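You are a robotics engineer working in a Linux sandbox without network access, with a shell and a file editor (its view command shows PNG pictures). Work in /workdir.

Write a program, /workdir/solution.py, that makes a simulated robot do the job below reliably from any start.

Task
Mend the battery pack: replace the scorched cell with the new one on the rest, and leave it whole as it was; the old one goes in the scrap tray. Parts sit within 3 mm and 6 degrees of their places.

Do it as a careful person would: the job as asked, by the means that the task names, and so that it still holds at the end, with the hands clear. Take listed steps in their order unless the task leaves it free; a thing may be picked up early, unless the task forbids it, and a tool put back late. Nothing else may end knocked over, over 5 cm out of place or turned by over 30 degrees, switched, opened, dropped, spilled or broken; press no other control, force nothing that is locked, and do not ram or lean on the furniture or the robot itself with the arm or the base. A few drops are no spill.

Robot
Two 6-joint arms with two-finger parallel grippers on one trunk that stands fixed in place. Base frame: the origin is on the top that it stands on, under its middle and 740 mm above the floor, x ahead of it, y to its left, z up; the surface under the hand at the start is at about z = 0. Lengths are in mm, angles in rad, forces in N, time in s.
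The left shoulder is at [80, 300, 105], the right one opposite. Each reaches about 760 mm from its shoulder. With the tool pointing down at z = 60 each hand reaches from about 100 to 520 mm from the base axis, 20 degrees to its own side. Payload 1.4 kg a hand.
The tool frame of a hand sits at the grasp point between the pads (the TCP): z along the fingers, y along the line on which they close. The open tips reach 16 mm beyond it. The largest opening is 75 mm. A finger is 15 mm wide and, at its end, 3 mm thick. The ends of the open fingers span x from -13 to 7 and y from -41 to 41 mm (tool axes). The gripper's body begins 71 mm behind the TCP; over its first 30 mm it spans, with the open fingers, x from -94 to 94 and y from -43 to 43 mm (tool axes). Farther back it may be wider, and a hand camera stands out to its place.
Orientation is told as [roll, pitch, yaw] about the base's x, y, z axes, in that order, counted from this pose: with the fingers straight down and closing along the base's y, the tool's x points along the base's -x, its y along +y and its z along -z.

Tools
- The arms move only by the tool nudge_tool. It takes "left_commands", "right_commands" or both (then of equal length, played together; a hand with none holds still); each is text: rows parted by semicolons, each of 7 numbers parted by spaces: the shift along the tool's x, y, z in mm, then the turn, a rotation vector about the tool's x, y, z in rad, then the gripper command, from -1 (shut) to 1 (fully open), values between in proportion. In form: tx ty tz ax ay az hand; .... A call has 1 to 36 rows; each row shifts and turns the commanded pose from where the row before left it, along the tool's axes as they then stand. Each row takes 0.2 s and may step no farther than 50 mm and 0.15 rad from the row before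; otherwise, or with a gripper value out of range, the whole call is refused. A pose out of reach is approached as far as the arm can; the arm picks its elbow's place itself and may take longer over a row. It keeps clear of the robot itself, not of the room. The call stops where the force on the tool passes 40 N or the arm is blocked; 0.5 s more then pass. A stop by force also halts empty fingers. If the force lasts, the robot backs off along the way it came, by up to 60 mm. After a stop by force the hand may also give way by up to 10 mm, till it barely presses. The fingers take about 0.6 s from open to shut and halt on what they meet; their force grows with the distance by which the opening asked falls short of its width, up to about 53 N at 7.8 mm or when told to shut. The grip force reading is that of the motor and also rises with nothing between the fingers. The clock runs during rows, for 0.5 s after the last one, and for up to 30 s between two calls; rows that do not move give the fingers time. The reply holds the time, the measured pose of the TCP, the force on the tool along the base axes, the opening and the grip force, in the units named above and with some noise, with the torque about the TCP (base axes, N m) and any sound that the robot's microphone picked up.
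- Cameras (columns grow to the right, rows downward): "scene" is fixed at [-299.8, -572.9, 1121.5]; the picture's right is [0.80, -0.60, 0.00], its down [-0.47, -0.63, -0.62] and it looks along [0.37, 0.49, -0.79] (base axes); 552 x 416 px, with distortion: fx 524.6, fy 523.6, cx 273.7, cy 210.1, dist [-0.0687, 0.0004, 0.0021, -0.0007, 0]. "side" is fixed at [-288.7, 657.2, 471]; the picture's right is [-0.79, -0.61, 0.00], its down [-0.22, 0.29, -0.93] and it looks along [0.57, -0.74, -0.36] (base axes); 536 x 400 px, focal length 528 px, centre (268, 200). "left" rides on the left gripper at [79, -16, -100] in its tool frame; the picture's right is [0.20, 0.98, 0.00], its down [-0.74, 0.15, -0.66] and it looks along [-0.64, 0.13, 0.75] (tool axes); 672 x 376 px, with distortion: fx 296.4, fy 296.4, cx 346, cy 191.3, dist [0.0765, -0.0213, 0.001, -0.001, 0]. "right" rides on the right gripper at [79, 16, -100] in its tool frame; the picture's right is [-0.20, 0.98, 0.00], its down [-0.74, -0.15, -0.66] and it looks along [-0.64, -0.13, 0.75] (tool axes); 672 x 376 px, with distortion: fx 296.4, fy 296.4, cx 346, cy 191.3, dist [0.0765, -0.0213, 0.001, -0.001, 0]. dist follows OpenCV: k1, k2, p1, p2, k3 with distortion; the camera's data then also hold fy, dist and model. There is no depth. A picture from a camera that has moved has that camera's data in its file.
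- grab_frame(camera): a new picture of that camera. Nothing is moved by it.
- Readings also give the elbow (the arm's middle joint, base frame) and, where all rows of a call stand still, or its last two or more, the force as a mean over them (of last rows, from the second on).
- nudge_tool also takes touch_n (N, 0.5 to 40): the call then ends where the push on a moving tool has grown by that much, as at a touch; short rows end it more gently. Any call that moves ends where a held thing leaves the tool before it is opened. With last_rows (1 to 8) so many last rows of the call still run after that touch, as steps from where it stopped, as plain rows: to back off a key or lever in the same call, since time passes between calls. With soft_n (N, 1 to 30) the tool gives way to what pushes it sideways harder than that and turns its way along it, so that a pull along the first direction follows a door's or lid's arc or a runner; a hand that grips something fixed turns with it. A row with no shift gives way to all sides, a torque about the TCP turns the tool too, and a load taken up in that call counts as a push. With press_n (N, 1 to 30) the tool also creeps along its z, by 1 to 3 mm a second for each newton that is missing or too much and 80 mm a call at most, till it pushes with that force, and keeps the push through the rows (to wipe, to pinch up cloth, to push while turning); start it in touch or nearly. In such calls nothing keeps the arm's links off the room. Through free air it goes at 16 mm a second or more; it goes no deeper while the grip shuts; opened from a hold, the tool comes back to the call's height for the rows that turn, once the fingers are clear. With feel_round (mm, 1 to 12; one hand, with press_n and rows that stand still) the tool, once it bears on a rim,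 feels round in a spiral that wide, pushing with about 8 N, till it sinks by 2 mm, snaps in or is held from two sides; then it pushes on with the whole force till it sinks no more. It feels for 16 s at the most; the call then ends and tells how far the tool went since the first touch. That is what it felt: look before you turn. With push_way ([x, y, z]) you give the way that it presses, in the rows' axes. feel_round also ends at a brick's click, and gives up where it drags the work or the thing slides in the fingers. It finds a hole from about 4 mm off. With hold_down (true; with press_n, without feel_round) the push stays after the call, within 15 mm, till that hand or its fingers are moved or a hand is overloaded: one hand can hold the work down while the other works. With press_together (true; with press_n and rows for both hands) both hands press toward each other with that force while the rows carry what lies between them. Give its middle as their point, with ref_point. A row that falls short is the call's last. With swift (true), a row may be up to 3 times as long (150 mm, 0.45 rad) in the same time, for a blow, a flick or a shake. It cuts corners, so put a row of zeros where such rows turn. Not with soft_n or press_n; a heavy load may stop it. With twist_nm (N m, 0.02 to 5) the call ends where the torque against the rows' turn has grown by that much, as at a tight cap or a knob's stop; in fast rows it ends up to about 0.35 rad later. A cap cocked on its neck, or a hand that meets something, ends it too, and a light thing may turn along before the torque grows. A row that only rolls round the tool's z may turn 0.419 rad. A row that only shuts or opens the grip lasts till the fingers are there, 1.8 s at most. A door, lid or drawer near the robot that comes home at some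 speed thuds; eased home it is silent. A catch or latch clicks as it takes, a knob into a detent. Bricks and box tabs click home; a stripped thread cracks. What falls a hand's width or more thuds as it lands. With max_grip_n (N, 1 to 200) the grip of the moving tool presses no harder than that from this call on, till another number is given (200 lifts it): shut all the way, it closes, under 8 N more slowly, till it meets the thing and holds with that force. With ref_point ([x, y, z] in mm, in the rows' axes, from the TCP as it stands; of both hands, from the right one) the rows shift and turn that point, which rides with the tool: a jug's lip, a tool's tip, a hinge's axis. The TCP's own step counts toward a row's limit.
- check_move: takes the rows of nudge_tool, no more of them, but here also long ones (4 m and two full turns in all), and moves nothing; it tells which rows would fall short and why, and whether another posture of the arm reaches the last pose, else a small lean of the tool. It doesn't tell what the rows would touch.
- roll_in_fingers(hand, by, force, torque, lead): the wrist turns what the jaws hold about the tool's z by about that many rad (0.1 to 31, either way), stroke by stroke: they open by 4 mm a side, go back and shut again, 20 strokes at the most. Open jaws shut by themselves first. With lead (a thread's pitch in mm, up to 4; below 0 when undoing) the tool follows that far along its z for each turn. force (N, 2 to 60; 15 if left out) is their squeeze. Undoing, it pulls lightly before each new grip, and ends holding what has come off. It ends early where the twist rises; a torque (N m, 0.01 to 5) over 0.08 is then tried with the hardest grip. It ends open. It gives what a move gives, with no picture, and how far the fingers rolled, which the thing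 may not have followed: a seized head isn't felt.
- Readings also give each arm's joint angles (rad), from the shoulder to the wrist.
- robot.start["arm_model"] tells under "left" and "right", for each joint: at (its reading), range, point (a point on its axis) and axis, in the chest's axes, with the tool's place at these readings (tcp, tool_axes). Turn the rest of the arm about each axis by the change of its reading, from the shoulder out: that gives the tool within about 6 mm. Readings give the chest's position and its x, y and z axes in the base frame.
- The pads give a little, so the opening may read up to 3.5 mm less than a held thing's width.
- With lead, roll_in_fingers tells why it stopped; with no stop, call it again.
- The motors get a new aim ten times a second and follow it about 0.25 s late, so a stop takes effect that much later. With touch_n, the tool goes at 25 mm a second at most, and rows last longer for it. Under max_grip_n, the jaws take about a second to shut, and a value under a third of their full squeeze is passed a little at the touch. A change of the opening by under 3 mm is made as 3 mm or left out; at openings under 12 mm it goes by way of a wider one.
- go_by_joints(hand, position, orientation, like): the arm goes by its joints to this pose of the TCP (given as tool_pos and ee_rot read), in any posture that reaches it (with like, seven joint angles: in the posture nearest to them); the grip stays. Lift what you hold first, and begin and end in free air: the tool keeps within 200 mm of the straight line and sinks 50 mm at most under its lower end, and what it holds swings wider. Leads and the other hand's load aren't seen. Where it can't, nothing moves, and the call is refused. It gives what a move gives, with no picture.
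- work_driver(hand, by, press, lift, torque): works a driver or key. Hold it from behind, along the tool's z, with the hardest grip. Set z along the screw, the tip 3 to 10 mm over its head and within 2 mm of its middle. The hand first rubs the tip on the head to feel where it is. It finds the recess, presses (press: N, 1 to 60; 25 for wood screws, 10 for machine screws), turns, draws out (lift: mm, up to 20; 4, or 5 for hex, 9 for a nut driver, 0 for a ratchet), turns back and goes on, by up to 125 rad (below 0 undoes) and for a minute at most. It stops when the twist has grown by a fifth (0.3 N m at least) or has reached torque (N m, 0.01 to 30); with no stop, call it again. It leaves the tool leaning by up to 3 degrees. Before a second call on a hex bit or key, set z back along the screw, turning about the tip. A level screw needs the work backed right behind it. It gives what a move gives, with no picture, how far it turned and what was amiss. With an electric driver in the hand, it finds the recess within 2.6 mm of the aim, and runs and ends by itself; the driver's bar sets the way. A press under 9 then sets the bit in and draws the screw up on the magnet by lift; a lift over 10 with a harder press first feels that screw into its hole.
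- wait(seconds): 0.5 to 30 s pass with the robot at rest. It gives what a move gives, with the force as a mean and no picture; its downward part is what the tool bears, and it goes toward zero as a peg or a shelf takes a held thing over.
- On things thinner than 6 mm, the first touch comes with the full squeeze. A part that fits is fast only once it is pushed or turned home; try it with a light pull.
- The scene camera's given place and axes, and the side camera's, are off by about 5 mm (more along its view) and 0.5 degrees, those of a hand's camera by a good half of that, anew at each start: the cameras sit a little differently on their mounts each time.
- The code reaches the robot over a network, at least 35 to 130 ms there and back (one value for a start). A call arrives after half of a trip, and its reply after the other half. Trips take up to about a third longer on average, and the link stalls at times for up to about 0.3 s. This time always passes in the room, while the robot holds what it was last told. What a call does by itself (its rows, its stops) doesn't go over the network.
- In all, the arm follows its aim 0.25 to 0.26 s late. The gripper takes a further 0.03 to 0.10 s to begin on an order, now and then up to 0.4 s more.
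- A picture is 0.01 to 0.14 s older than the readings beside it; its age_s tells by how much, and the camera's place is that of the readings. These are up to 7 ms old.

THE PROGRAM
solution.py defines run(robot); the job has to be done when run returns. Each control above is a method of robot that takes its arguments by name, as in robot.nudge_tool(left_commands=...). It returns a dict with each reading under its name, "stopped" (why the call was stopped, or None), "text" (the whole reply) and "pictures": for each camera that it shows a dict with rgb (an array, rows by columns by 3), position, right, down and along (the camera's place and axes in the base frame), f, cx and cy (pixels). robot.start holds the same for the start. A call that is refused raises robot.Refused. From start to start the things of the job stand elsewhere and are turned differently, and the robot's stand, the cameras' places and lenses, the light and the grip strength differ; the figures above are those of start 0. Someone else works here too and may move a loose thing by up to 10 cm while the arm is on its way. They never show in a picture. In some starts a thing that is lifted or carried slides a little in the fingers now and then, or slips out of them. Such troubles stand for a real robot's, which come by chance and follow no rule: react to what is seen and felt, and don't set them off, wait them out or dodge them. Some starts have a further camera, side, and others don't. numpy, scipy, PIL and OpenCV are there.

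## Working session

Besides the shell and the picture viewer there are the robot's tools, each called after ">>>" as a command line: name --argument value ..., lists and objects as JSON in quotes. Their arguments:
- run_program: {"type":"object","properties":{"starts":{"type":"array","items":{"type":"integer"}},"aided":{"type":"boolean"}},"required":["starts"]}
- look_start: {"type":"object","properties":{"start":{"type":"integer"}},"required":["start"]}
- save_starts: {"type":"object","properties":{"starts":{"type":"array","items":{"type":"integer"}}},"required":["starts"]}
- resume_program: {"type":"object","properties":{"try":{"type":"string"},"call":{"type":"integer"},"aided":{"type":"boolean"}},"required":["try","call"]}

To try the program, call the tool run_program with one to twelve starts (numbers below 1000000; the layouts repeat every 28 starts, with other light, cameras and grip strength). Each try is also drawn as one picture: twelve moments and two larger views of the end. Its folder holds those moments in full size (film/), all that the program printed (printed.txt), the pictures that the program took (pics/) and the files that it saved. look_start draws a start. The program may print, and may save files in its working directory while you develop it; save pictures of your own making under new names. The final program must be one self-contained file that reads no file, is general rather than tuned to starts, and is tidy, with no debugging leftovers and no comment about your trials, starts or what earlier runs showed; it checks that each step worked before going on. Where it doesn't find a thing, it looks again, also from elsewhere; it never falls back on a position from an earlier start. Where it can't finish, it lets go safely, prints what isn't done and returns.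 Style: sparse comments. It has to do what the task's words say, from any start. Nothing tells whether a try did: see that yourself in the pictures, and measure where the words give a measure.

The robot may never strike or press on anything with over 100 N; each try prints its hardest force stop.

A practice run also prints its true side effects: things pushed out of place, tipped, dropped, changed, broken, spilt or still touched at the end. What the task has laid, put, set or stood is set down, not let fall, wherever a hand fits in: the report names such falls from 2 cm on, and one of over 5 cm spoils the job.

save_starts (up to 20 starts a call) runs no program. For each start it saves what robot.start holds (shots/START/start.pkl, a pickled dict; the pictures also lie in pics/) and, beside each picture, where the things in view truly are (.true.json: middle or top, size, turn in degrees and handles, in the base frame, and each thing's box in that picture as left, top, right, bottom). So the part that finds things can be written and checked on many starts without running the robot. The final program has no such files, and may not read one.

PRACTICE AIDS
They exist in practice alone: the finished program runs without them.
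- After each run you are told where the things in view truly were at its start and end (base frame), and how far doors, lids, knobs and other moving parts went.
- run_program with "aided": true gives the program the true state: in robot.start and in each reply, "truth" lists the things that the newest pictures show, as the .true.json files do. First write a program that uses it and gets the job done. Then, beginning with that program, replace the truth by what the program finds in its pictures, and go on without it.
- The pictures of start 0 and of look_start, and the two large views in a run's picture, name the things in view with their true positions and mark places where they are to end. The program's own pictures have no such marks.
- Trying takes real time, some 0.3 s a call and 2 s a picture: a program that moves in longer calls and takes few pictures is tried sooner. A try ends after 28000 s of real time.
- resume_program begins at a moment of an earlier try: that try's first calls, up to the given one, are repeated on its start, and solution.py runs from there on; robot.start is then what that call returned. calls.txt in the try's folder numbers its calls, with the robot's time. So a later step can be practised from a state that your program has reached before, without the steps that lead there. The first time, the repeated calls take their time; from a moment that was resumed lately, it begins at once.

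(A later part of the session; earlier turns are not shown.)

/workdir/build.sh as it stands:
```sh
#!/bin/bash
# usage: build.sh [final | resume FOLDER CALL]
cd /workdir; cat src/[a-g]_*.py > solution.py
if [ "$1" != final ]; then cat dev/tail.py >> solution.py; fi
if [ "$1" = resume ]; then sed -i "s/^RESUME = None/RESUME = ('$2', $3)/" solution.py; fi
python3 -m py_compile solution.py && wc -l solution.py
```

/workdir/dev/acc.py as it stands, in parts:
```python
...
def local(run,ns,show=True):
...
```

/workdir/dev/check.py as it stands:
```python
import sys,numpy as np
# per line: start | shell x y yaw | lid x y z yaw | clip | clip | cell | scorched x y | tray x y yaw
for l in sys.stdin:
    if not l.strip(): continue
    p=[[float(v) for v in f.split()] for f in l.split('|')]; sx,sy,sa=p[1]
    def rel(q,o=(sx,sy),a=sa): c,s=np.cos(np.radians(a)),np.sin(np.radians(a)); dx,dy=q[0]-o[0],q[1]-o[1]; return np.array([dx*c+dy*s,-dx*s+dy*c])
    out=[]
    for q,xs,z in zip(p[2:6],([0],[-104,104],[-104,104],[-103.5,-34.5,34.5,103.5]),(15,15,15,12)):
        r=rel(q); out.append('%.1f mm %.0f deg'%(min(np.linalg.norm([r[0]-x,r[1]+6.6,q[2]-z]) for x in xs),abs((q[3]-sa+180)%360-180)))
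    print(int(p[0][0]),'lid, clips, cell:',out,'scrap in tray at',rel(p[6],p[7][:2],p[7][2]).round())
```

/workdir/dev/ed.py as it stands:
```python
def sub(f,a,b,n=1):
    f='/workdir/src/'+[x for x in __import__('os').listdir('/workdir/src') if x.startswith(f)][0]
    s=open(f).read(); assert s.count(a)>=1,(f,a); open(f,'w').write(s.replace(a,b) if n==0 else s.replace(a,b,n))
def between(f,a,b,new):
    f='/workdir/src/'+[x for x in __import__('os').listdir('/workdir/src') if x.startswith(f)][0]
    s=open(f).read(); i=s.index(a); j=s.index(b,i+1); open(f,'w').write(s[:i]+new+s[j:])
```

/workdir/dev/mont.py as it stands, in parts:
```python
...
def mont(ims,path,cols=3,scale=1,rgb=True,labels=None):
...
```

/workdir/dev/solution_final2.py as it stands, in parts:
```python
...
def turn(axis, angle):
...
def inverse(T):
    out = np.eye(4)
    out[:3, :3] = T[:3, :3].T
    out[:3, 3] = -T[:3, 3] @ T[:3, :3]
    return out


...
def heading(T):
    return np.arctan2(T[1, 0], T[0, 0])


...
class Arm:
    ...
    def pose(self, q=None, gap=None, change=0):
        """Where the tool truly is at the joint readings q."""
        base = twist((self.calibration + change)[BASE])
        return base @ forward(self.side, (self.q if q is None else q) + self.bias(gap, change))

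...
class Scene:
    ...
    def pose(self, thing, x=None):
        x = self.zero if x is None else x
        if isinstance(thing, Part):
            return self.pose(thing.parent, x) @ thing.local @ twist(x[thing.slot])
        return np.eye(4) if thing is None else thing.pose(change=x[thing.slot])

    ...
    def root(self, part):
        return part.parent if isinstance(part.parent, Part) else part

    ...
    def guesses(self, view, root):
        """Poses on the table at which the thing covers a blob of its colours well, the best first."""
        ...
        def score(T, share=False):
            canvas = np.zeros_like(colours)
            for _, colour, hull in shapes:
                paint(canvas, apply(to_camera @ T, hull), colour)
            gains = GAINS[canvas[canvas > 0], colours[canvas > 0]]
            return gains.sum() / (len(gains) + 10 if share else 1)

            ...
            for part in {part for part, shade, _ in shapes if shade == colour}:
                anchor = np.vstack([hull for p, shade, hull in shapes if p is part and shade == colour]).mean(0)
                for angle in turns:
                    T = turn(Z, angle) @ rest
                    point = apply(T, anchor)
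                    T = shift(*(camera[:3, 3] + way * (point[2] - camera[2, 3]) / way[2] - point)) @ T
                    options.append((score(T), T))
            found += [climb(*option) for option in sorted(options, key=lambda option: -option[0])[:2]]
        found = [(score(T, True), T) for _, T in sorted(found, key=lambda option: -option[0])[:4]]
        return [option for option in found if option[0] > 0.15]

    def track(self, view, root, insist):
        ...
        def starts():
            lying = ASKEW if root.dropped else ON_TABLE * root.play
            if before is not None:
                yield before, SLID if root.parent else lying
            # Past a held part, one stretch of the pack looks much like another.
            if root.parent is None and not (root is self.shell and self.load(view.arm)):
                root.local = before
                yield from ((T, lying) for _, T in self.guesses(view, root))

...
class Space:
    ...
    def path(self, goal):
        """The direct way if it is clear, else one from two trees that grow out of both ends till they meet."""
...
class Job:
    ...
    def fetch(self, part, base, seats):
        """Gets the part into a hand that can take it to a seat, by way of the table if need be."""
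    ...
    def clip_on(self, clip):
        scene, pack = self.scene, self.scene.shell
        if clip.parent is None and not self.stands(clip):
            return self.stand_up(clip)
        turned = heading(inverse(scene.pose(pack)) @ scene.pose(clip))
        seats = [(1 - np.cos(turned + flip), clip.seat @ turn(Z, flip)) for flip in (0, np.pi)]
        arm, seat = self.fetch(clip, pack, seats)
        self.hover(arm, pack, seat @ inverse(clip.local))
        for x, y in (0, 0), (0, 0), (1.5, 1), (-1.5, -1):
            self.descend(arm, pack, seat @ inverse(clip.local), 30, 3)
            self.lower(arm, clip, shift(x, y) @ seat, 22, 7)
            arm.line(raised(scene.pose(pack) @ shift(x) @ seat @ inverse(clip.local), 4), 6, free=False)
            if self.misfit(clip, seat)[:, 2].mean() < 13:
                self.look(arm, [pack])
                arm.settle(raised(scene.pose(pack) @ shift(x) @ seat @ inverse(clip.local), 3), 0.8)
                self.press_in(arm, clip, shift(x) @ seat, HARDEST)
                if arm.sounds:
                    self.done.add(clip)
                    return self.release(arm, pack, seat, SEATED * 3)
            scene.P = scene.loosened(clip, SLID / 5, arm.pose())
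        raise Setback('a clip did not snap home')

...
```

>>> run_program --starts '[2027,2028,2029,2030,2031,2032,2033,2034,2035,2037]' --aided false

```text
start 2027: the program ran to its end; ended at 594 s after 301 calls; force stops 0; side effects: none; picture: runs/042_start2027/film.png
truly, at the start (base frame, mm): battery shell middle [415.0, 174.0, 8.0], turned -66.0 degrees; cell middle [189.0, 244.0, 9.0], turned 92.0 degrees; battery lid middle [409.0, 172.0, 15.0], turned -66.0 degrees; lid clip middle [366.0, 266.0, 15.0], turned -66.0 degrees; lid clip middle [452.0, 77.0, 15.0], turned -66.0 degrees; scrap tray top [454.0, -89.0, 4.0], turned -103.0 degrees; rest middle [370.0, 460.0, 7.0], turned -90.0 degrees; leaflet middle [629.0, 238.0, 133.0], turned -90.0 degrees; scrap tray middle [454.0, -89.0, 14.0], turned -103.0 degrees; orange keycap middle [331.0, 722.0, 12.0], turned -90.0 degrees
truly, at the end (base frame, mm): battery shell middle [413.0, 173.0, 8.0], turned -66.0 degrees; cell middle [421.0, 139.0, 12.0], turned -66.0 degrees; battery lid middle [407.0, 170.0, 15.0], turned -66.0 degrees; lid clip middle [365.0, 265.0, 15.0], turned -66.0 degrees; lid clip middle [450.0, 75.0, 15.0], turned 114.0 degrees; scorched cell middle [455.0, -91.0, 13.0], turned -103.0 degrees; scrap tray top [455.0, -89.0, 4.0], turned -103.0 degrees
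Could not lay the scorched cell in the tray this time: the scrap tray has to be reached another way.
The pack is mended.

start 2028: the program ran to its end; ended at 689 s after 352 calls; force stops 0; side effects: none; picture: runs/042_start2028/film.png
truly, at the start (base frame, mm): battery shell middle [417.0, -17.0, 8.0], turned -119.0 degrees; cell middle [518.0, 329.0, 9.0], turned -139.0 degrees; battery lid middle [411.0, -14.0, 15.0], turned -119.0 degrees; lid clip middle [462.0, 77.0, 15.0], turned -119.0 degrees; lid clip middle [361.0, -105.0, 15.0], turned -119.0 degrees; scrap tray top [388.0, -283.0, 4.0], turned -65.0 degrees; scrap tray middle [388.0, -283.0, 14.0], turned -65.0 degrees; rest middle [370.0, 260.0, 7.0], turned -90.0 degrees; switch plate middle [450.0, 580.0, 16.0], turned -90.0 degrees; keycap board middle [365.0, 580.0, 7.0], turned -90.0 degrees; leaflet middle [635.0, -27.0, 133.0], turned -92.0 degrees
truly, at the end (base frame, mm): battery shell middle [416.0, -15.0, 8.0], turned -119.0 degrees; cell middle [392.0, -43.0, 12.0], turned -119.0 degrees; battery lid middle [410.0, -12.0, 15.0], turned -119.0 degrees; lid clip middle [461.0, 78.0, 15.0], turned 61.0 degrees; lid clip middle [359.0, -103.0, 15.0], turned -119.0 degrees; scorched cell middle [387.0, -282.0, 13.0], turned -95.0 degrees; scrap tray top [388.0, -283.0, 4.0], turned -65.0 degrees; rest middle [370.0, 260.0, 7.0], turned -90.0 degrees; scrap tray middle [388.0, -283.0, 14.0], turned -65.0 degrees
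Could not put on the lid this time: the lid did not go on.
Could not put on a clip this time: the clip is not where it was.
The pack is mended.

start 2029: the program ran to its end; ended at 594 s after 299 calls; force stops 0; side effects: none; picture: runs/042_start2029/film.png
truly, at the start (base frame, mm): battery shell middle [373.0, 203.0, 8.0], turned -170.0 degrees; cell middle [440.0, 405.0, 9.0], turned -48.0 degrees; battery lid middle [372.0, 209.0, 15.0], turned -170.0 degrees; lid clip middle [475.0, 227.0, 15.0], turned -170.0 degrees; lid clip middle [270.0, 192.0, 15.0], turned -170.0 degrees; scrap tray top [152.0, 71.0, 4.0], turned -87.0 degrees; rest middle [516.0, 346.0, 7.0], turned -135.0 degrees; leaflet middle [520.0, 2.0, 133.0], turned -140.0 degrees; scrap tray middle [152.0, 71.0, 14.0], turned -87.0 degrees; red keycap middle [633.0, 600.0, 12.0], turned -135.0 degrees
truly, at the end (base frame, mm): battery shell middle [372.0, 203.0, 8.0], turned -170.0 degrees; cell middle [338.0, 205.0, 12.0], turned -170.0 degrees; battery lid middle [371.0, 210.0, 15.0], turned -171.0 degrees; lid clip middle [474.0, 227.0, 15.0], turned -170.0 degrees; lid clip middle [269.0, 192.0, 15.0], turned -170.0 degrees; scorched cell middle [150.0, 73.0, 13.0], turned -26.0 degrees; scrap tray top [152.0, 72.0, 4.0], turned -87.0 degrees
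Could not put on the lid this time: the left hand lost its load.
The pack is mended.

start 2030: the program ran to its end; ended at 599 s after 295 calls; force stops 0; side effects: none; picture: runs/042_start2030/film.png
truly, at the start (base frame, mm): battery shell middle [280.0, -103.0, 8.0], turned -13.0 degrees; cell middle [150.0, 136.0, 9.0], turned 162.0 degrees; battery lid middle [278.0, -110.0, 15.0], turned -13.0 degrees; lid clip middle [177.0, -86.0, 15.0], turned -13.0 degrees; lid clip middle [380.0, -133.0, 15.0], turned -13.0 degrees; scrap tray top [473.0, -271.0, 4.0], turned -24.0 degrees; scrap tray middle [473.0, -271.0, 14.0], turned -24.0 degrees; leaflet middle [457.0, 54.0, 133.0], turned -42.0 degrees; rest middle [78.0, 92.0, 7.0], turned -45.0 degrees
truly, at the end (base frame, mm): battery shell middle [277.0, -103.0, 8.0], turned -13.0 degrees; cell middle [310.0, -117.0, 12.0], turned -12.0 degrees; battery lid middle [276.0, -110.0, 15.0], turned -13.0 degrees; lid clip middle [174.0, -87.0, 15.0], turned -12.0 degrees; lid clip middle [377.0, -132.0, 15.0], turned -13.0 degrees; scorched cell middle [472.0, -272.0, 13.0], turned -85.0 degrees; scrap tray top [473.0, -271.0, 4.0], turned -24.0 degrees
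The pack is mended.

start 2031: the program ran to its end; ended at 700 s after 329 calls; force stops 0; side effects: none; picture: runs/042_start2031/film.png
truly, at the start (base frame, mm): battery shell middle [276.0, -232.0, 8.0], turned -114.0 degrees; cell middle [279.0, -13.0, 9.0], turned 153.0 degrees; battery lid middle [270.0, -229.0, 15.0], turned -114.0 degrees; lid clip middle [312.0, -134.0, 15.0], turned -114.0 degrees; lid clip middle [228.0, -324.0, 15.0], turned -114.0 degrees; scrap tray top [354.0, -490.0, 4.0], turned -106.0 degrees; orange keycap middle [331.0, 322.0, 12.0], turned -90.0 degrees; thumb nut middle [390.0, 380.0, 12.0], turned 0.0 degrees; switch plate middle [450.0, 380.0, 16.0], turned -90.0 degrees; keycap board middle [365.0, 380.0, 7.0], turned -90.0 degrees; purple keycap middle [331.0, 380.0, 12.0], turned -90.0 degrees; leaflet middle [548.0, -220.0, 133.0], turned -89.0 degrees; red keycap middle [273.0, 322.0, 12.0], turned -90.0 degrees; blue keycap middle [273.0, 380.0, 12.0], turned -90.0 degrees; green keycap middle [331.0, 438.0, 12.0], turned -90.0 degrees; scrap tray middle [354.0, -490.0, 14.0], turned -106.0 degrees
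truly, at the end (base frame, mm): battery shell middle [273.0, -230.0, 8.0], turned -113.0 degrees; cell middle [253.0, -259.0, 12.0], turned -113.0 degrees; battery lid middle [267.0, -227.0, 15.0], turned -113.0 degrees; lid clip middle [308.0, -132.0, 15.0], turned -113.0 degrees; lid clip middle [225.0, -323.0, 15.0], turned -113.0 degrees; scorched cell middle [354.0, -490.0, 13.0], turned -136.0 degrees; scrap tray top [353.0, -489.0, 4.0], turned -106.0 degrees; red keycap middle [273.0, 322.0, 12.0], turned -90.0 degrees; blue keycap middle [273.0, 380.0, 12.0], turned -90.0 degrees; orange keycap middle [331.0, 322.0, 12.0], turned -90.0 degrees
Could not lay the scorched cell in the tray this time: the scrap tray has to be reached another way.
Could not put on the lid this time: the lid did not go on.
Could not put on a clip this time: the clip has moved.
The pack is mended.

start 2032: the program ran to its end; ended at 664 s after 319 calls; force stops 0; side effects: none; picture: runs/042_start2032/film.png
truly, at the start (base frame, mm): battery shell middle [430.0, -180.0, 8.0], turned -113.0 degrees; cell middle [296.0, -38.0, 9.0], turned 8.0 degrees; battery lid middle [424.0, -178.0, 15.0], turned -113.0 degrees; lid clip middle [466.0, -82.0, 15.0], turned -113.0 degrees; lid clip middle [383.0, -273.0, 15.0], turned -113.0 degrees; scrap tray top [211.0, -339.0, 4.0], turned 111.0 degrees; orange keycap middle [331.0, 322.0, 12.0], turned -90.0 degrees; thumb nut middle [390.0, 380.0, 12.0], turned 0.0 degrees; switch plate middle [450.0, 380.0, 16.0], turned -90.0 degrees; keycap board middle [365.0, 380.0, 7.0], turned -90.0 degrees; purple keycap middle [331.0, 380.0, 12.0], turned -90.0 degrees; red keycap middle [273.0, 322.0, 12.0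], turned -90.0 degrees; blue keycap middle [273.0, 380.0, 12.0], turned -90.0 degrees; green keycap middle [331.0, 438.0, 12.0], turned -90.0 degrees; yellow keycap middle [273.0, 438.0, 12.0], turned -90.0 degrees; scrap tray middle [211.0, -339.0, 14.0], turned 111.0 degrees
truly, at the end (base frame, mm): battery shell middle [430.0, -181.0, 8.0], turned -113.0 degrees; cell middle [410.0, -210.0, 12.0], turned -113.0 degrees; battery lid middle [424.0, -178.0, 15.0], turned -113.0 degrees; lid clip middle [465.0, -83.0, 15.0], turned -113.0 degrees; lid clip middle [383.0, -274.0, 15.0], turned -113.0 degrees; scorched cell middle [210.0, -339.0, 13.0], turned 81.0 degrees; scrap tray top [211.0, -339.0, 4.0], turned 111.0 degrees; red keycap middle [273.0, 322.0, 12.0], turned -90.0 degrees; blue keycap middle [273.0, 380.0, 12.0], turned -90.0 degrees; orange keycap middle [331.0, 322.0, 12.0], turned -90.0 degrees; purple keycap middle [331.0, 380.0, 12.0], turned -90.0 degrees; scrap tray middle [211.0, -339.0, 14.0], turned 111.0 degrees
Could not put in the new cell this time: the new cell is not where it was.
Could not put on the lid this time: the right hand lost its load.
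Could not put on the lid this time: the pack is not where it was.
Could not put on the lid this time: the pack is not where it was.
The pack is mended.

start 2033: the program ran to its end; ended at 658 s after 317 calls; force stops 0; side effects: none; picture: runs/042_start2033/film.png
truly, at the start (base frame, mm): battery shell middle [282.0, -156.0, 8.0], turned -94.0 degrees; cell middle [305.0, 143.0, 9.0], turned -160.0 degrees; battery lid middle [276.0, -155.0, 15.0], turned -94.0 degrees; lid clip middle [283.0, -52.0, 15.0], turned -94.0 degrees; lid clip middle [268.0, -259.0, 15.0], turned -94.0 degrees; scrap tray top [286.0, -439.0, 4.0], turned -115.0 degrees; thumb nut middle [390.0, 380.0, 12.0], turned 0.0 degrees; switch plate middle [450.0, 380.0, 16.0], turned -90.0 degrees; keycap board middle [365.0, 380.0, 7.0], turned -90.0 degrees; purple keycap middle [331.0, 380.0, 12.0], turned -90.0 degrees; leaflet middle [588.0, -308.0, 133.0], turned -104.0 degrees; green keycap middle [331.0, 438.0, 12.0], turned -90.0 degrees; scrap tray middle [286.0, -439.0, 14.0], turned -115.0 degrees; rest middle [370.0, 60.0, 7.0], turned -90.0 degrees; keypad case middle [350.0, 620.0, 15.0], turned -90.0 degrees; leaflet middle [634.0, 620.0, 133.0], turned -90.0 degrees
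truly, at the end (base frame, mm): battery shell middle [280.0, -156.0, 8.0], turned -95.0 degrees; cell middle [271.0, -189.0, 12.0], turned -95.0 degrees; battery lid middle [274.0, -155.0, 15.0], turned -95.0 degrees; lid clip middle [282.0, -51.0, 15.0], turned -95.0 degrees; lid clip middle [265.0, -259.0, 15.0], turned -94.0 degrees; scorched cell middle [285.0, -441.0, 13.0], turned 66.0 degrees; scrap tray top [286.0, -439.0, 4.0], turned -115.0 degrees
Could not put in the new cell this time: the new cell is not where it was.
Could not put in the new cell this time: the new cell has to be reached another way.
Could not put in the new cell this time: the new cell is not home.
Could not press the new cell home this time: the new cell is not home.
The pack is mended.

start 2034: the program ran to its end; ended at 605 s after 308 calls; force stops 0; side effects: none; picture: runs/042_start2034/film.png
truly, at the start (base frame, mm): battery shell middle [332.0, -132.0, 8.0], turned -143.0 degrees; cell middle [426.0, 155.0, 9.0], turned -25.0 degrees; battery lid middle [328.0, -127.0, 15.0], turned -143.0 degrees; lid clip middle [411.0, -64.0, 15.0], turned -143.0 degrees; lid clip middle [245.0, -189.0, 15.0], turned -143.0 degrees; scrap tray top [353.0, -374.0, 4.0], turned 31.0 degrees; orange keycap middle [331.0, 322.0, 12.0], turned -90.0 degrees; thumb nut middle [390.0, 380.0, 12.0], turned 0.0 degrees; switch plate middle [450.0, 380.0, 16.0], turned -90.0 degrees; keycap board middle [365.0, 380.0, 7.0], turned -90.0 degrees; scrap tray middle [353.0, -374.0, 14.0], turned 31.0 degrees; purple keycap middle [331.0, 380.0, 12.0], turned -90.0 degrees; red keycap middle [273.0, 322.0, 12.0], turned -90.0 degrees; blue keycap middle [273.0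, 380.0, 12.0], turned -90.0 degrees; green keycap middle [331.0, 438.0, 12.0], turned -90.0 degrees; yellow keycap middle [273.0, 438.0, 12.0], turned -90.0 degrees
truly, at the end (base frame, mm): battery shell middle [331.0, -130.0, 8.0], turned -143.0 degrees; cell middle [300.0, -145.0, 12.0], turned -143.0 degrees; battery lid middle [327.0, -125.0, 15.0], turned -143.0 degrees; lid clip middle [410.0, -63.0, 15.0], turned -143.0 degrees; lid clip middle [244.0, -188.0, 15.0], turned -143.0 degrees; scorched cell middle [353.0, -374.0, 13.0], turned -120.0 degrees; scrap tray top [353.0, -374.0, 4.0], turned 31.0 degrees; red keycap middle [273.0, 322.0, 12.0], turned -90.0 degrees; blue keycap middle [273.0, 380.0, 12.0], turned -90.0 degrees; orange keycap middle [331.0, 322.0, 12.0], turned -90.0 degrees
Could not take off a clip this time: the right hand lost its load.
The pack is mended.

start 2035: the program ran to its end; ended at 724 s after 339 calls; force stops 0; side effects: none; picture: runs/042_start2035/film.png
truly, at the start (base frame, mm): battery shell middle [307.0, 163.0, 8.0], turned -79.0 degrees; cell middle [358.0, 389.0, 9.0], turned 51.0 degrees; battery lid middle [300.0, 162.0, 15.0], turned -79.0 degrees; lid clip middle [282.0, 264.0, 15.0], turned -79.0 degrees; lid clip middle [319.0, 59.0, 15.0], turned -79.0 degrees; scrap tray top [172.0, 12.0, 4.0], turned -155.0 degrees; rest middle [516.0, 346.0, 7.0], turned -135.0 degrees; scrap tray middle [172.0, 12.0, 14.0], turned -155.0 degrees; leaflet middle [545.0, 10.0, 133.0], turned -134.0 degrees; orange keycap middle [674.0, 559.0, 12.0], turned -135.0 degrees; red keycap middle [633.0, 600.0, 12.0], turned -135.0 degrees
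truly, at the end (base frame, mm): battery shell middle [307.0, 163.0, 8.0], turned -79.0 degrees; cell middle [308.0, 129.0, 12.0], turned -79.0 degrees; battery lid middle [301.0, 162.0, 15.0], turned -79.0 degrees; lid clip middle [281.0, 264.0, 15.0], turned -79.0 degrees; lid clip middle [320.0, 60.0, 15.0], turned -80.0 degrees; scorched cell middle [171.0, 13.0, 13.0], turned 55.0 degrees; scrap tray top [172.0, 12.0, 4.0], turned -155.0 degrees
Could not take off a clip this time: the right arm came too near the rest of the robot.
Could not take off a clip this time: the right arm came too near the rest of the robot.
The pack is mended.

start 2037: the program ran to its end; ended at 1004 s after 451 calls; force stops 0; side effects: none; picture: runs/042_start2037/film.png
truly, at the start (base frame, mm): battery shell middle [376.0, 57.0, 8.0], turned 174.0 degrees; cell middle [653.0, -138.0, 9.0], turned -141.0 degrees; battery lid middle [377.0, 64.0, 15.0], turned 174.0 degrees; lid clip middle [480.0, 52.0, 15.0], turned 174.0 degrees; lid clip middle [274.0, 75.0, 15.0], turned 174.0 degrees; scrap tray top [350.0, -98.0, 4.0], turned 155.0 degrees; leaflet middle [558.0, -295.0, 133.0], turned 179.0 degrees; scrap tray middle [350.0, -98.0, 14.0], turned 155.0 degrees
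truly, at the end (base frame, mm): battery shell middle [376.0, 57.0, 8.0], turned 174.0 degrees; cell middle [341.0, 67.0, 12.0], turned 174.0 degrees; battery lid middle [377.0, 63.0, 15.0], turned 174.0 degrees; lid clip middle [480.0, 52.0, 15.0], turned 174.0 degrees; lid clip middle [273.0, 75.0, 15.0], turned 174.0 degrees; scorched cell middle [351.0, -112.0, 13.0], turned -177.0 degrees; scrap tray top [347.0, -108.0, 4.0], turned 151.0 degrees
Could not put in the new cell this time: the fingers did not get round the new cell.
Could not put in the new cell this time: the new cell is not where it was.
Could not put in the new cell this time: the fingers did not get round the new cell.
Could not put in the new cell this time: the new cell is not where it was.
Could not put in the new cell this time: the new cell is not where it was.
The pack is mended.
```

```bash
cd /workdir; python3 dev/check.py <<'E'
2027|413 173 -66|407 170 15 -66|365 265 15 -66|450 75 15 114|421 139 12 -66|455 -91|455 -89 -103
2028|416 -15 -119|410 -12 15 -119|461 78 15 61|359 -103 15 -119|392 -43 12 -119|387 -282|388 -283 -65
2029|372 203 -170|371 210 15 -171|474 227 15 -170|269 192 15 -170|338 205 12 -170|150 73|152 72 -87
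2030|277 -103 -13|276 -110 15 -13|174 -87 15 -12|377 -132 15 -13|310 -117 12 -12|472 -272|473 -271 -24
2031|273 -230 -113|267 -227 15 -113|308 -132 15 -113|225 -323 15 -113|253 -259 12 -113|354 -490|353 -489 -106
2032|430 -181 -113|424 -178 15 -113|465 -83 15 -113|383 -274 15 -113|410 -210 12 -113|210 -339|211 -339 111
2033|280 -156 -95|274 -155 15 -95|282 -51 15 -95|265 -259 15 -94|271 -189 12 -95|285 -441|286 -439 -115
2034|331 -130 -143|327 -125 15 -143|410 -63 15 -143|244 -188 15 -143|300 -145 12 -143|353 -374|353 -374 31
2035|307 163 -79|301 162 15 -79|281 264 15 -79|320 60 15 -80|308 129 12 -79|171 13|172 12 -155
2037|376 57 174|377 63 15 174|480 52 15 174|273 75 15 174|341 67 12 174|351 -112|347 -108 151
E
ls runs/042_start2037 runs/042_start2037/pics | head -20; grep -c . runs/042_start2037/calls.txt
```

```text
2027 lid, clips, cell: ['0.3 mm 0 deg', '0.5 mm 0 deg', '0.8 mm 180 deg', '0.2 mm 0 deg'] scrap in tray at [2. 0.]
2028 lid, clips, cell: ['0.3 mm 0 deg', '1.2 mm 180 deg', '0.8 mm 0 deg', '1.8 mm 0 deg'] scrap in tray at [-1. -0.]
2029 lid, clips, cell: ['0.5 mm 1 deg', '0.9 mm 0 deg', '0.8 mm 0 deg', '1.9 mm 0 deg'] scrap in tray at [-1. -2.]
2030 lid, clips, cell: ['0.7 mm 0 deg', '1.0 mm 1 deg', '0.8 mm 0 deg', '0.9 mm 1 deg'] scrap in tray at [-1. -1.]
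2031 lid, clips, cell: ['0.4 mm 0 deg', '0.5 mm 0 deg', '1.3 mm 0 deg', '0.5 mm 0 deg'] scrap in tray at [1. 1.]
2032 lid, clips, cell: ['0.4 mm 0 deg', '0.5 mm 0 deg', '0.3 mm 0 deg', '0.5 mm 0 deg'] scrap in tray at [0. 1.]
2033 lid, clips, cell: ['0.7 mm 0 deg', '1.0 mm 0 deg', '0.6 mm 1 deg', '1.0 mm 0 deg'] scrap in tray at [ 2. -0.]
2034 lid, clips, cell: ['0.3 mm 0 deg', '0.9 mm 0 deg', '0.7 mm 0 deg', '0.7 mm 0 deg'] scrap in tray at [0. 0.]
2035 lid, clips, cell: ['0.5 mm 0 deg', '0.4 mm 0 deg', '0.5 mm 1 deg', '1.4 mm 0 deg'] scrap in tray at [ 0. -1.]
2037 lid, clips, cell: ['0.6 mm 0 deg', '0.7 mm 0 deg', '0.6 mm 0 deg', '1.4 mm 0 deg'] scrap in tray at [-5.  2.]
runs/042_start2037:
calls.txt
film
film.png
pics
printed.txt
solution.py

runs/042_start2037/pics:
000_left.json
000_left.png
000_right.json
000_right.png
000_scene.json
000_scene.png
000_side.json
000_side.png
008_left.json
008_left.png
010_left.json
451
```

View /workdir/runs/042_start2037/film.png

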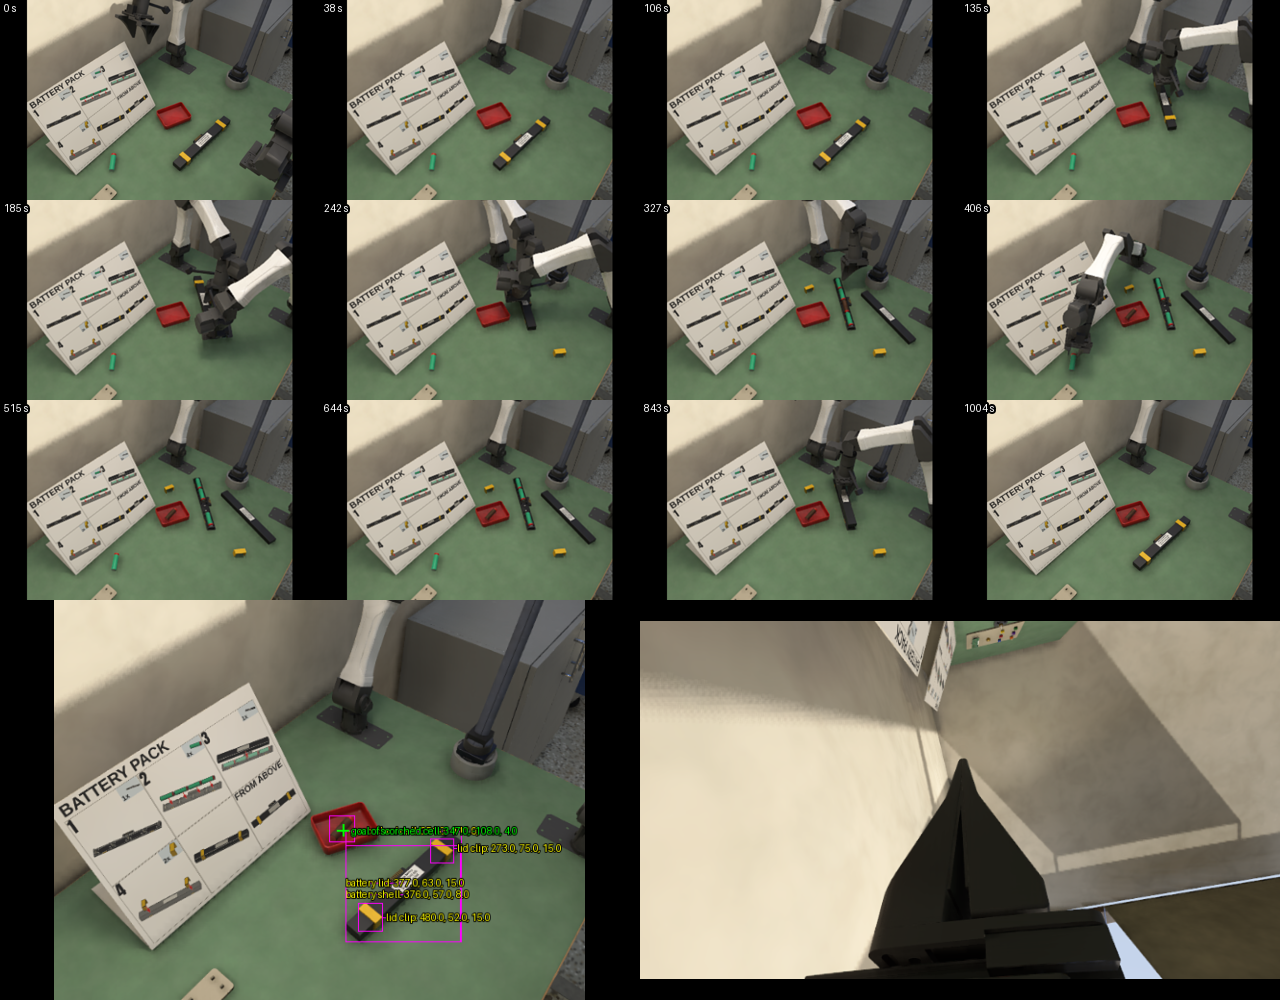

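```bash
cd /workdir; awk '{print $1,$2,$3,$4,$5,$6,$7}' runs/042_start2037/calls.txt | grep -n grab | awk -F: '{print $2}' | sed -n 36,85p | cut -c1-70 | tr '\n' ';'; echo; ls runs/042_start2037/pics | grep png | tr '\n' ' '
```

```text
136 343.6 s grab_frame   ;146 358.3 s grab_frame   ;150 377.2 s grab_frame   ;155 385.6 s grab_frame   ;159 402.3 s grab_frame   ;161 404.8 s grab_frame   ;172 417.9 s grab_frame   ;174 419.6 s grab_frame   ;176 421.5 s grab_frame   ;178 423.7 s grab_frame   ;182 438.7 s grab_frame   ;184 443.0 s grab_frame   ;186 450.0 s grab_frame   ;188 453.8 s grab_frame   ;191 466.9 s grab_frame   ;193 471.2 s grab_frame   ;195 478.2 s grab_frame   ;197 482.0 s grab_frame   ;200 493.4 s grab_frame   ;202 496.0 s grab_frame   ;204 498.2 s grab_frame   ;206 500.2 s grab_frame   ;216 522.3 s grab_frame   ;218 526.7 s grab_frame   ;220 533.7 s grab_frame   ;222 537.4 s grab_frame   ;225 549.6 s grab_frame   ;227 553.9 s grab_frame   ;229 560.9 s grab_frame   ;231 564.7 s grab_frame   ;234 576.8 s grab_frame   ;236 579.1 s grab_frame   ;238 581.2 s grab_frame   ;242 595.4 s grab_frame   ;244 599.7 s grab_frame   ;246 606.7 s grab_frame   ;248 610.4 s grab_frame   ;251 623.0 s grab_frame   ;253 627.2 s grab_frame   ;255 634.2 s grab_frame   ;257 638.0 s grab_frame   ;260 649.6 s grab_frame   ;262 651.7 s grab_frame   ;264 653.9 s grab_frame   ;268 669.3 s grab_frame   ;270 673.5 s grab_frame   ;272 680.5 s grab_frame   ;274 684.2 s grab_frame   ;277 697.4 s grab_frame   ;279 701.6 s grab_frame   ;
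000_left.png 000_right.png 000_scene.png 000_side.png 008_left.png 010_left.png 013_left.png 015_left.png 020_right.png 022_right.png 025_right.png 027_right.png 031_right.png 036_left.png 039_left.png 049_left.png 055_left.png 059_right.png 062_right.png 072_left.png 074_left.png 086_right.png 090_left.png 095_left.png 098_left.png 100_left.png 104_right.png 107_right.png 120_left.png 123_right.png 129_right.png 133_left.png 135_left.png 141_left.png 147_left.png 149_left.png 153_right.png 155_right.png 160_left.png 162_left.png 173_right.png 178_left.png 184_left.png 188_right.png 190_right.png 202_right.png 204_right.png 206_right.png 208_right.png 213_left.png 215_left.png 217_left.png 219_left.png 223_right.png 225_right.png 227_right.png 229_right.png 233_right.png 235_right.png 237_right.png 239_right.png 250_left.png 252_left.png 254_left.png 256_left.png 260_right.png 262_right.png 264_right.png 266_right.png 270_right.png 272_right.png 274_right.png 278_left.png 280_left.png 282_left.png 285_left.png 288_right.png 290_right.png 292_right.png 294_right.png 298_right.png 300_right.png 302_right.png 306_left.png 308_left.png 311_left.png 313_left.png 316_right.png 318_right.png 320_right.png 322_right.png 326_right.png 328_right.png 337_right.png 342_right.png 346_left.png 348_left.png 356_left.png 358_left.png 360_left.png 380_left.png 382_left.png 384_left.png 390_left.png 404_left.png 409_left.png 411_left.png 417_left.png 419_left.png 426_left.png 438_right.png 440_right.png 445_right.png 447_right.png 457_right.png 471_left.png 473_left.png 481_left.png 487_left.png 491_right.png 493_right.png 496_left.png 
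```

```bash
cd /workdir; python3 - <<'E'
import sys,cv2; sys.path.insert(0,'dev'); from mont import mont
ns=['188','190','202','204','206','208','233','235','237','239','270','272','274','298','326','328']
ims=[]
for n in ns:
    im=cv2.imread('runs/042_start2037/pics/%s_right.png'%n)[...,::-1].copy(); cv2.putText(im,n,(300,30),0,1,(255,255,0),2); ims.append(im)
mont(ims,'v/a.png',4,.65)
E
sed -n 159,172p runs/042_start2037/calls.txt | cut -c1-200
```

```text
159 402.3 s grab_frame
160 404.8 s nudge_tool
161 404.8 s grab_frame
162 406.1 s nudge_tool
163 407.1 s nudge_tool
164 408.1 s nudge_tool
165 409.1 s nudge_tool
166 411.1 s nudge_tool
167 412.1 s nudge_tool
168 413.1 s nudge_tool
169 414.1 s nudge_tool
170 416.4 s nudge_tool
171 417.8 s nudge_tool
172 417.9 s grab_frame
```

View /workdir/v/a.png

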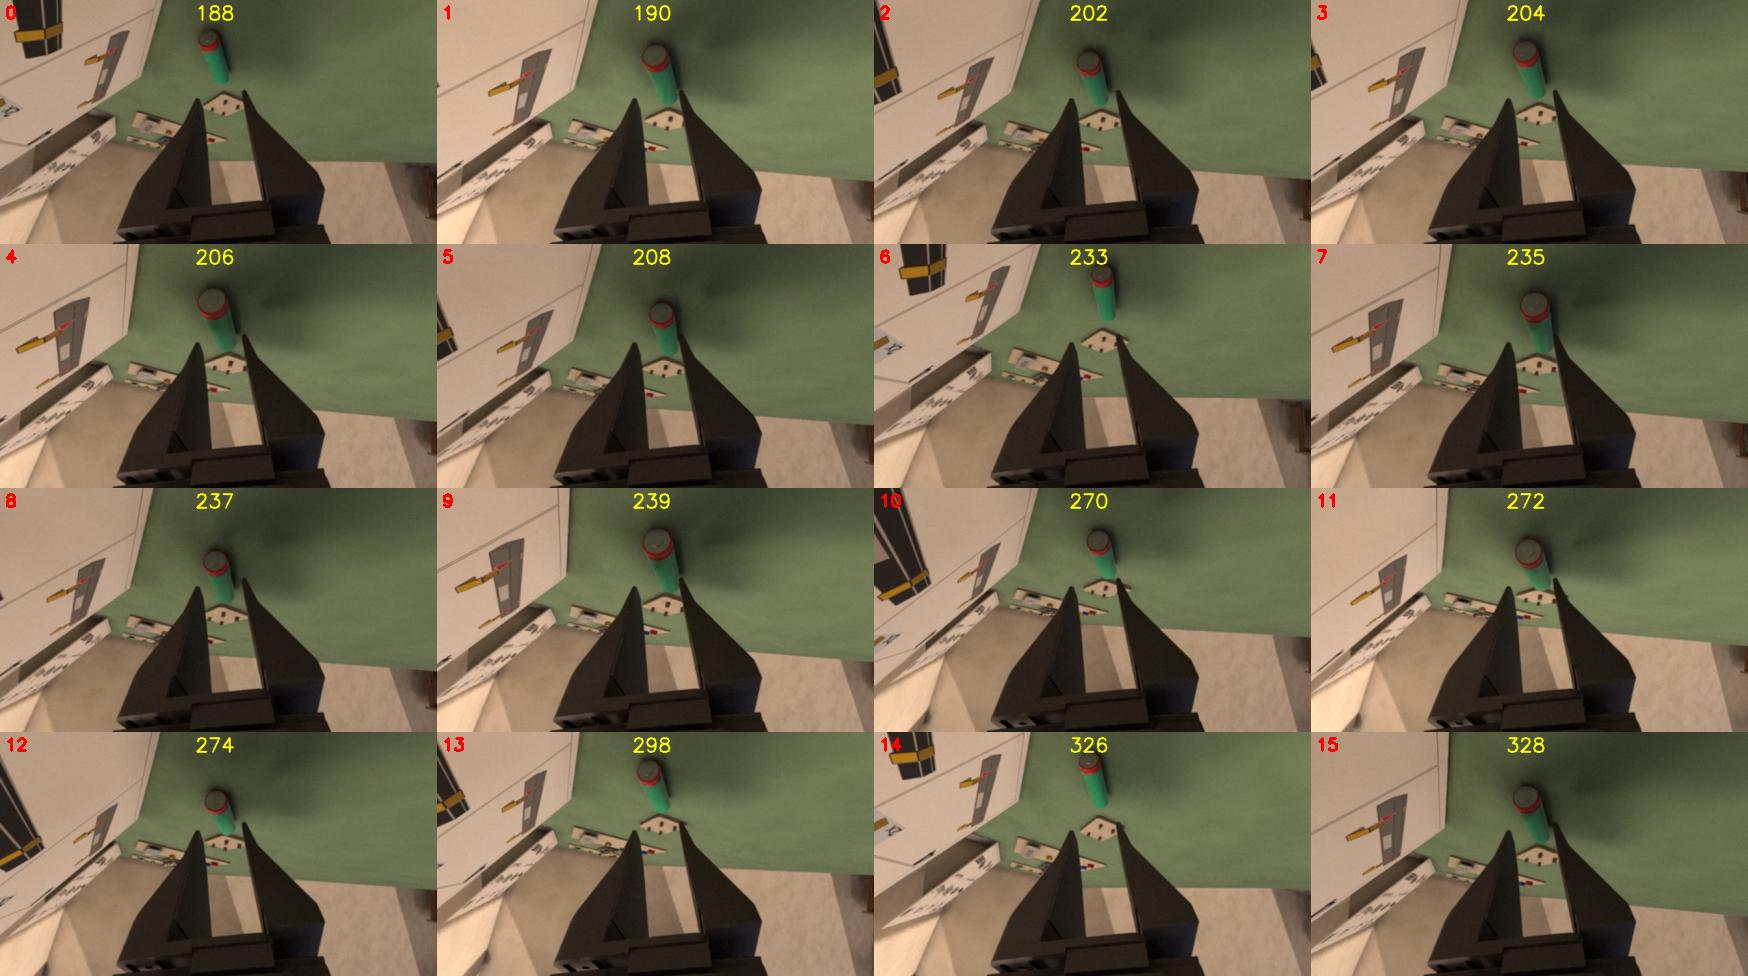

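```bash
cd /workdir; python3 - <<'E'
exec(open('/workdir/dev/ed.py').read())
sub('g','''        turned = heading(inverse(scene.pose(pack)) @ scene.pose(clip))
        seats = [(1 - np.cos(turned + flip), clip.seat @ turn(Z, flip)) for flip in (0, np.pi)]
        arm, seat = self.fetch(clip, pack, seats)
''','''        arm, seat = self.fetch(clip, pack, [(0, clip.seat)] + [(4, clip.seat @ turn(Z, np.pi))] * (self.misses > 3))
''')
sub('e','''        found = [(score(T, True), T) for _, T in sorted(found, key=lambda option: -option[0])[:4]]
        return [option for option in found if option[0] > 0.15]
''','''        found = [T for _, T in sorted(found, key=lambda option: -option[0])[:4] if score(T, True) > 0.15]
        # A clip looks the same end for end, so it is taken to have turned the shorter way.
        return [T @ turn(Z, np.pi * (root in self.clips and np.sum(root.local[:3, :2] * T[:3, :2]) < 0)) for T in found]
''')
sub('e','''yield from ((T, lying) for _, T in self.guesses(view, root))''','''yield from ((T, lying) for T in self.guesses(view, root))''')
E
grep -n "guesses" src/*.py dev/tail.py; ./build.sh; awk 'length>120{print FILENAME": "FNR}' src/*.py; cat src/c_view.py
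```

```text
src/e_scene.py:259:    def guesses(self, view, root):
src/e_scene.py:333:                yield from ((T, lying) for T in self.guesses(view, root))
2074 solution.py
# ---------------------------------------------------------------- pictures

TABLE, DARK, YELLOW, WHITE, TEAL, RED, BROWN, HIDDEN = range(8)
PALETTE = np.array([[90, 125, 90], [55, 52, 58], [205, 160, 60], [200, 195, 190],
                    [50, 160, 115], [170, 50, 50], [100, 65, 50]], np.float32)
SHADING = np.array([0.17, 0.17, 0.4, 0.1, 0.4, 0.4, 0.3])
WIDTH, HEIGHT, FOCUS, SUN_BLUR = 672, 376, 296.4, 25
CENTRE = np.array([335.5, 187.5])
# Outlines of the fingers and the gripper's body in the right camera, shut and fully open, from the centre.
HAND_OUTLINES = [
    ([(-5, -40), (-1, -39), (12, -3), (75, 81), (85, 109), (85, 190), (-10, 190), (-10, 157), (-10, 57), (-8, -16)],
     [(79, -57), (86, -55), (112, -20), (233, 70), (251, 97), (200, 190), (120, 190), (120, 157), (97, 57), (80, -31)]),
    ([(-3, -40), (-7, -39), (-20, -1), (-75, 89), (-100, 190), (5, 190), (5, 135), (0, -16)],
     [(-81, -25), (-87, -24), (-105, 14), (-185, 99), (-230, 190), (-60, 190), (-62, 135), (-73, -1)]),
    ([(-95, 135), (-20, 128), (20, 124), (135, 113), (160, 190), (-100, 190)],
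     [(-225, 155), (-20, 130), (20, 126), (150, 120), (160, 190), (-230, 190)])]


def project(points):
    return points[..., :2] / np.maximum(points[..., 2:], 1.0) * FOCUS + CENTRE


def rays(pixels):
    return np.concatenate([(pixels - CENTRE) / FOCUS, np.ones_like(pixels[..., :1])], -1)


def tones(rgb):
    """Two hues and, with less weight, the brightness."""
    r, g, b = np.moveaxis(np.log(rgb + 6), -1, 0)
    return np.stack([g - r, g - b, 0.3 * np.log(rgb.mean(-1) + 6)], -1)


def contrast(first, second):
    """The mix of red, green and blue that tells two colours apart best, however they are shaded."""
    shades = PALETTE[[first, second]] * SHADING[[first, second], None]
    return np.linalg.solve(shades.T @ shades + 20 ** 2 * np.eye(3), PALETTE[second] - PALETTE[first])


TONES = tones(PALETTE)
CONTRASTS = np.array([[contrast(a, b) for b in range(HIDDEN)] for a in range(HIDDEN)])


class View:
    """A hand camera's picture, undistorted, evened out by the table's colour and sorted into colours."""

    def __init__(self, picture, arm):
        self.arm, self.q, self.gap, self.width = arm, arm.q, arm.gap, arm.width
        lens = np.array([[picture['f'], 0, picture['cx'] - 0.5],
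                         [0, picture.get('fy', picture['f']), picture['cy'] - 0.5], [0, 0, 1]])
        pinhole = np.array([[FOCUS, 0, CENTRE[0]], [0, FOCUS, CENTRE[1]], [0, 0, 1]])
        maps = cv2.initUndistortRectifyMap(lens, np.array(picture.get('dist', [0] * 5), float), None, pinhole,
                                           (WIDTH, HEIGHT), cv2.CV_32FC1)
        raw = np.asarray(picture['rgb'], np.float32)
        rgb = cv2.GaussianBlur(cv2.remap(raw, *maps, cv2.INTER_LINEAR), (0, 0), 0.7)
        self.border = cv2.remap(np.ones(raw.shape[:2], np.float32), *maps, cv2.INTER_LINEAR) < 0.99
        r, g, b = np.moveaxis(rgb, -1, 0)
        green = (g > 1.06 * r) & (g < 1.9 * r) & (g > 1.08 * b) & (g > 30)
        if green.mean() > 0.04:
            arm.gain = PALETTE[TABLE] / np.median(rgb[green], 0)
        rgb *= arm.gain
        light = np.dstack([green * np.log(rgb[..., 1] / PALETTE[TABLE, 1] + 0.01), green])
        light = cv2.GaussianBlur(light.astype(np.float32), (0, 0), SUN_BLUR)
        self.rgb = rgb / np.exp(light[..., :1] / (light[..., 1:] + 0.01)).clip(1)
        smooth = tones(cv2.GaussianBlur(self.rgb, (0, 0), 0.8))
        self.colours = np.argmin([norm(smooth - tone) for tone in TONES], 0).astype(np.uint8)
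        self.colours[(self.colours == TABLE) & (smooth[..., 0] < 0.17)] = WHITE
        shadow = np.uint8((self.rgb[..., 1] < 80) & (smooth[..., 0] > 0.2))
        self.shadow = cv2.dilate(cv2.erode(shadow, np.ones((3, 3), np.uint8)), np.ones((7, 7), np.uint8))

    def hide(self, spheres, slip):
        """Blanks out the own hand, displaced by `slip` pixels, and spheres given in the camera's axes."""
        mask = self.border.astype(np.uint8)
        for shut, wide in HAND_OUTLINES:
            outline = np.add(shut, np.subtract(wide, shut) * self.width / 75) * [-self.arm.side, 1]
            cv2.fillPoly(mask, [np.int32(np.round(outline + CENTRE + slip))], 1)
        mask = cv2.dilate(mask, np.ones((7, 7), np.uint8))
        for *centre, radius in spheres:
            if centre[2] > radius and norm(centre[:2]) < 2.5 * centre[2]:
                stretch = (norm(centre) / centre[2]) ** 0.5
                cv2.circle(mask, project(np.array(centre)).astype(int).tolist(),
                           int(FOCUS * (radius + 2) / centre[2] * stretch), 1, -1)
        self.colours[mask > 0] = HIDDEN

    def colour_at(self, pixels):
        u, v = np.moveaxis(np.round(pixels), -1, 0)
        inside = (u >= 2) & (u < WIDTH - 2) & (v >= 2) & (v < HEIGHT - 2)
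        return np.where(inside, self.colours[(v * inside).astype(int), (u * inside).astype(int)], HIDDEN)

    def in_shadow(self, pixels):
        return cv2.remap(self.shadow, pixels[None].astype(np.float32), None, cv2.INTER_NEAREST)[0] > 0

    def crossings(self, pixels, normals, sides, reach):
        """Along each normal, the best places where the expected two colours meet, and how well they do."""
        steps = np.arange(-2 * reach - 6, 2 * reach + 7) / 2
        lines = (pixels[:, None] + steps[:, None] * normals[:, None]).astype(np.float32)
        rgb = cv2.remap(self.rgb, lines, None, cv2.INTER_LINEAR, borderMode=cv2.BORDER_REPLICATE)
        slope = np.einsum('nsk,nk->ns', rgb[:, 7:-3] - rgb[:, 3:-7], CONTRASTS[sides[:, 0], sides[:, 1]]).clip(0)
        before, here, after = slope[:, :-2], slope[:, 1:-1], slope[:, 2:]
        tone, (first, second) = tones(rgb), TONES[sides.T][:, :, None]
        apart = second - first
        low, high = tone[:, 1:-11], tone[:, 11:-1]
        change = np.sum((high - low) * apart, -1) / norm(apart) ** 2
        misfit = np.maximum(norm(low - first), norm(high - second)) / norm(apart)
        score = np.clip(4 * change - 1, 0, 1) * np.clip(3 - 3 * misfit, 0, 1) * ((here >= before) & (here > after))
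        score *= (self.colour_at(lines[:, 6:-6]) != HIDDEN) * here / ndimage.maximum_filter1d(here + 1e-6, 9, 1)
        places = steps[6:-6] + 0.25 * (before - after) / np.minimum(before - 2 * here + after, -1e-6)
        best = np.argsort(-score, 1)[:, :4]
        return np.take_along_axis(places, best, 1), np.take_along_axis(score, best, 1)
```

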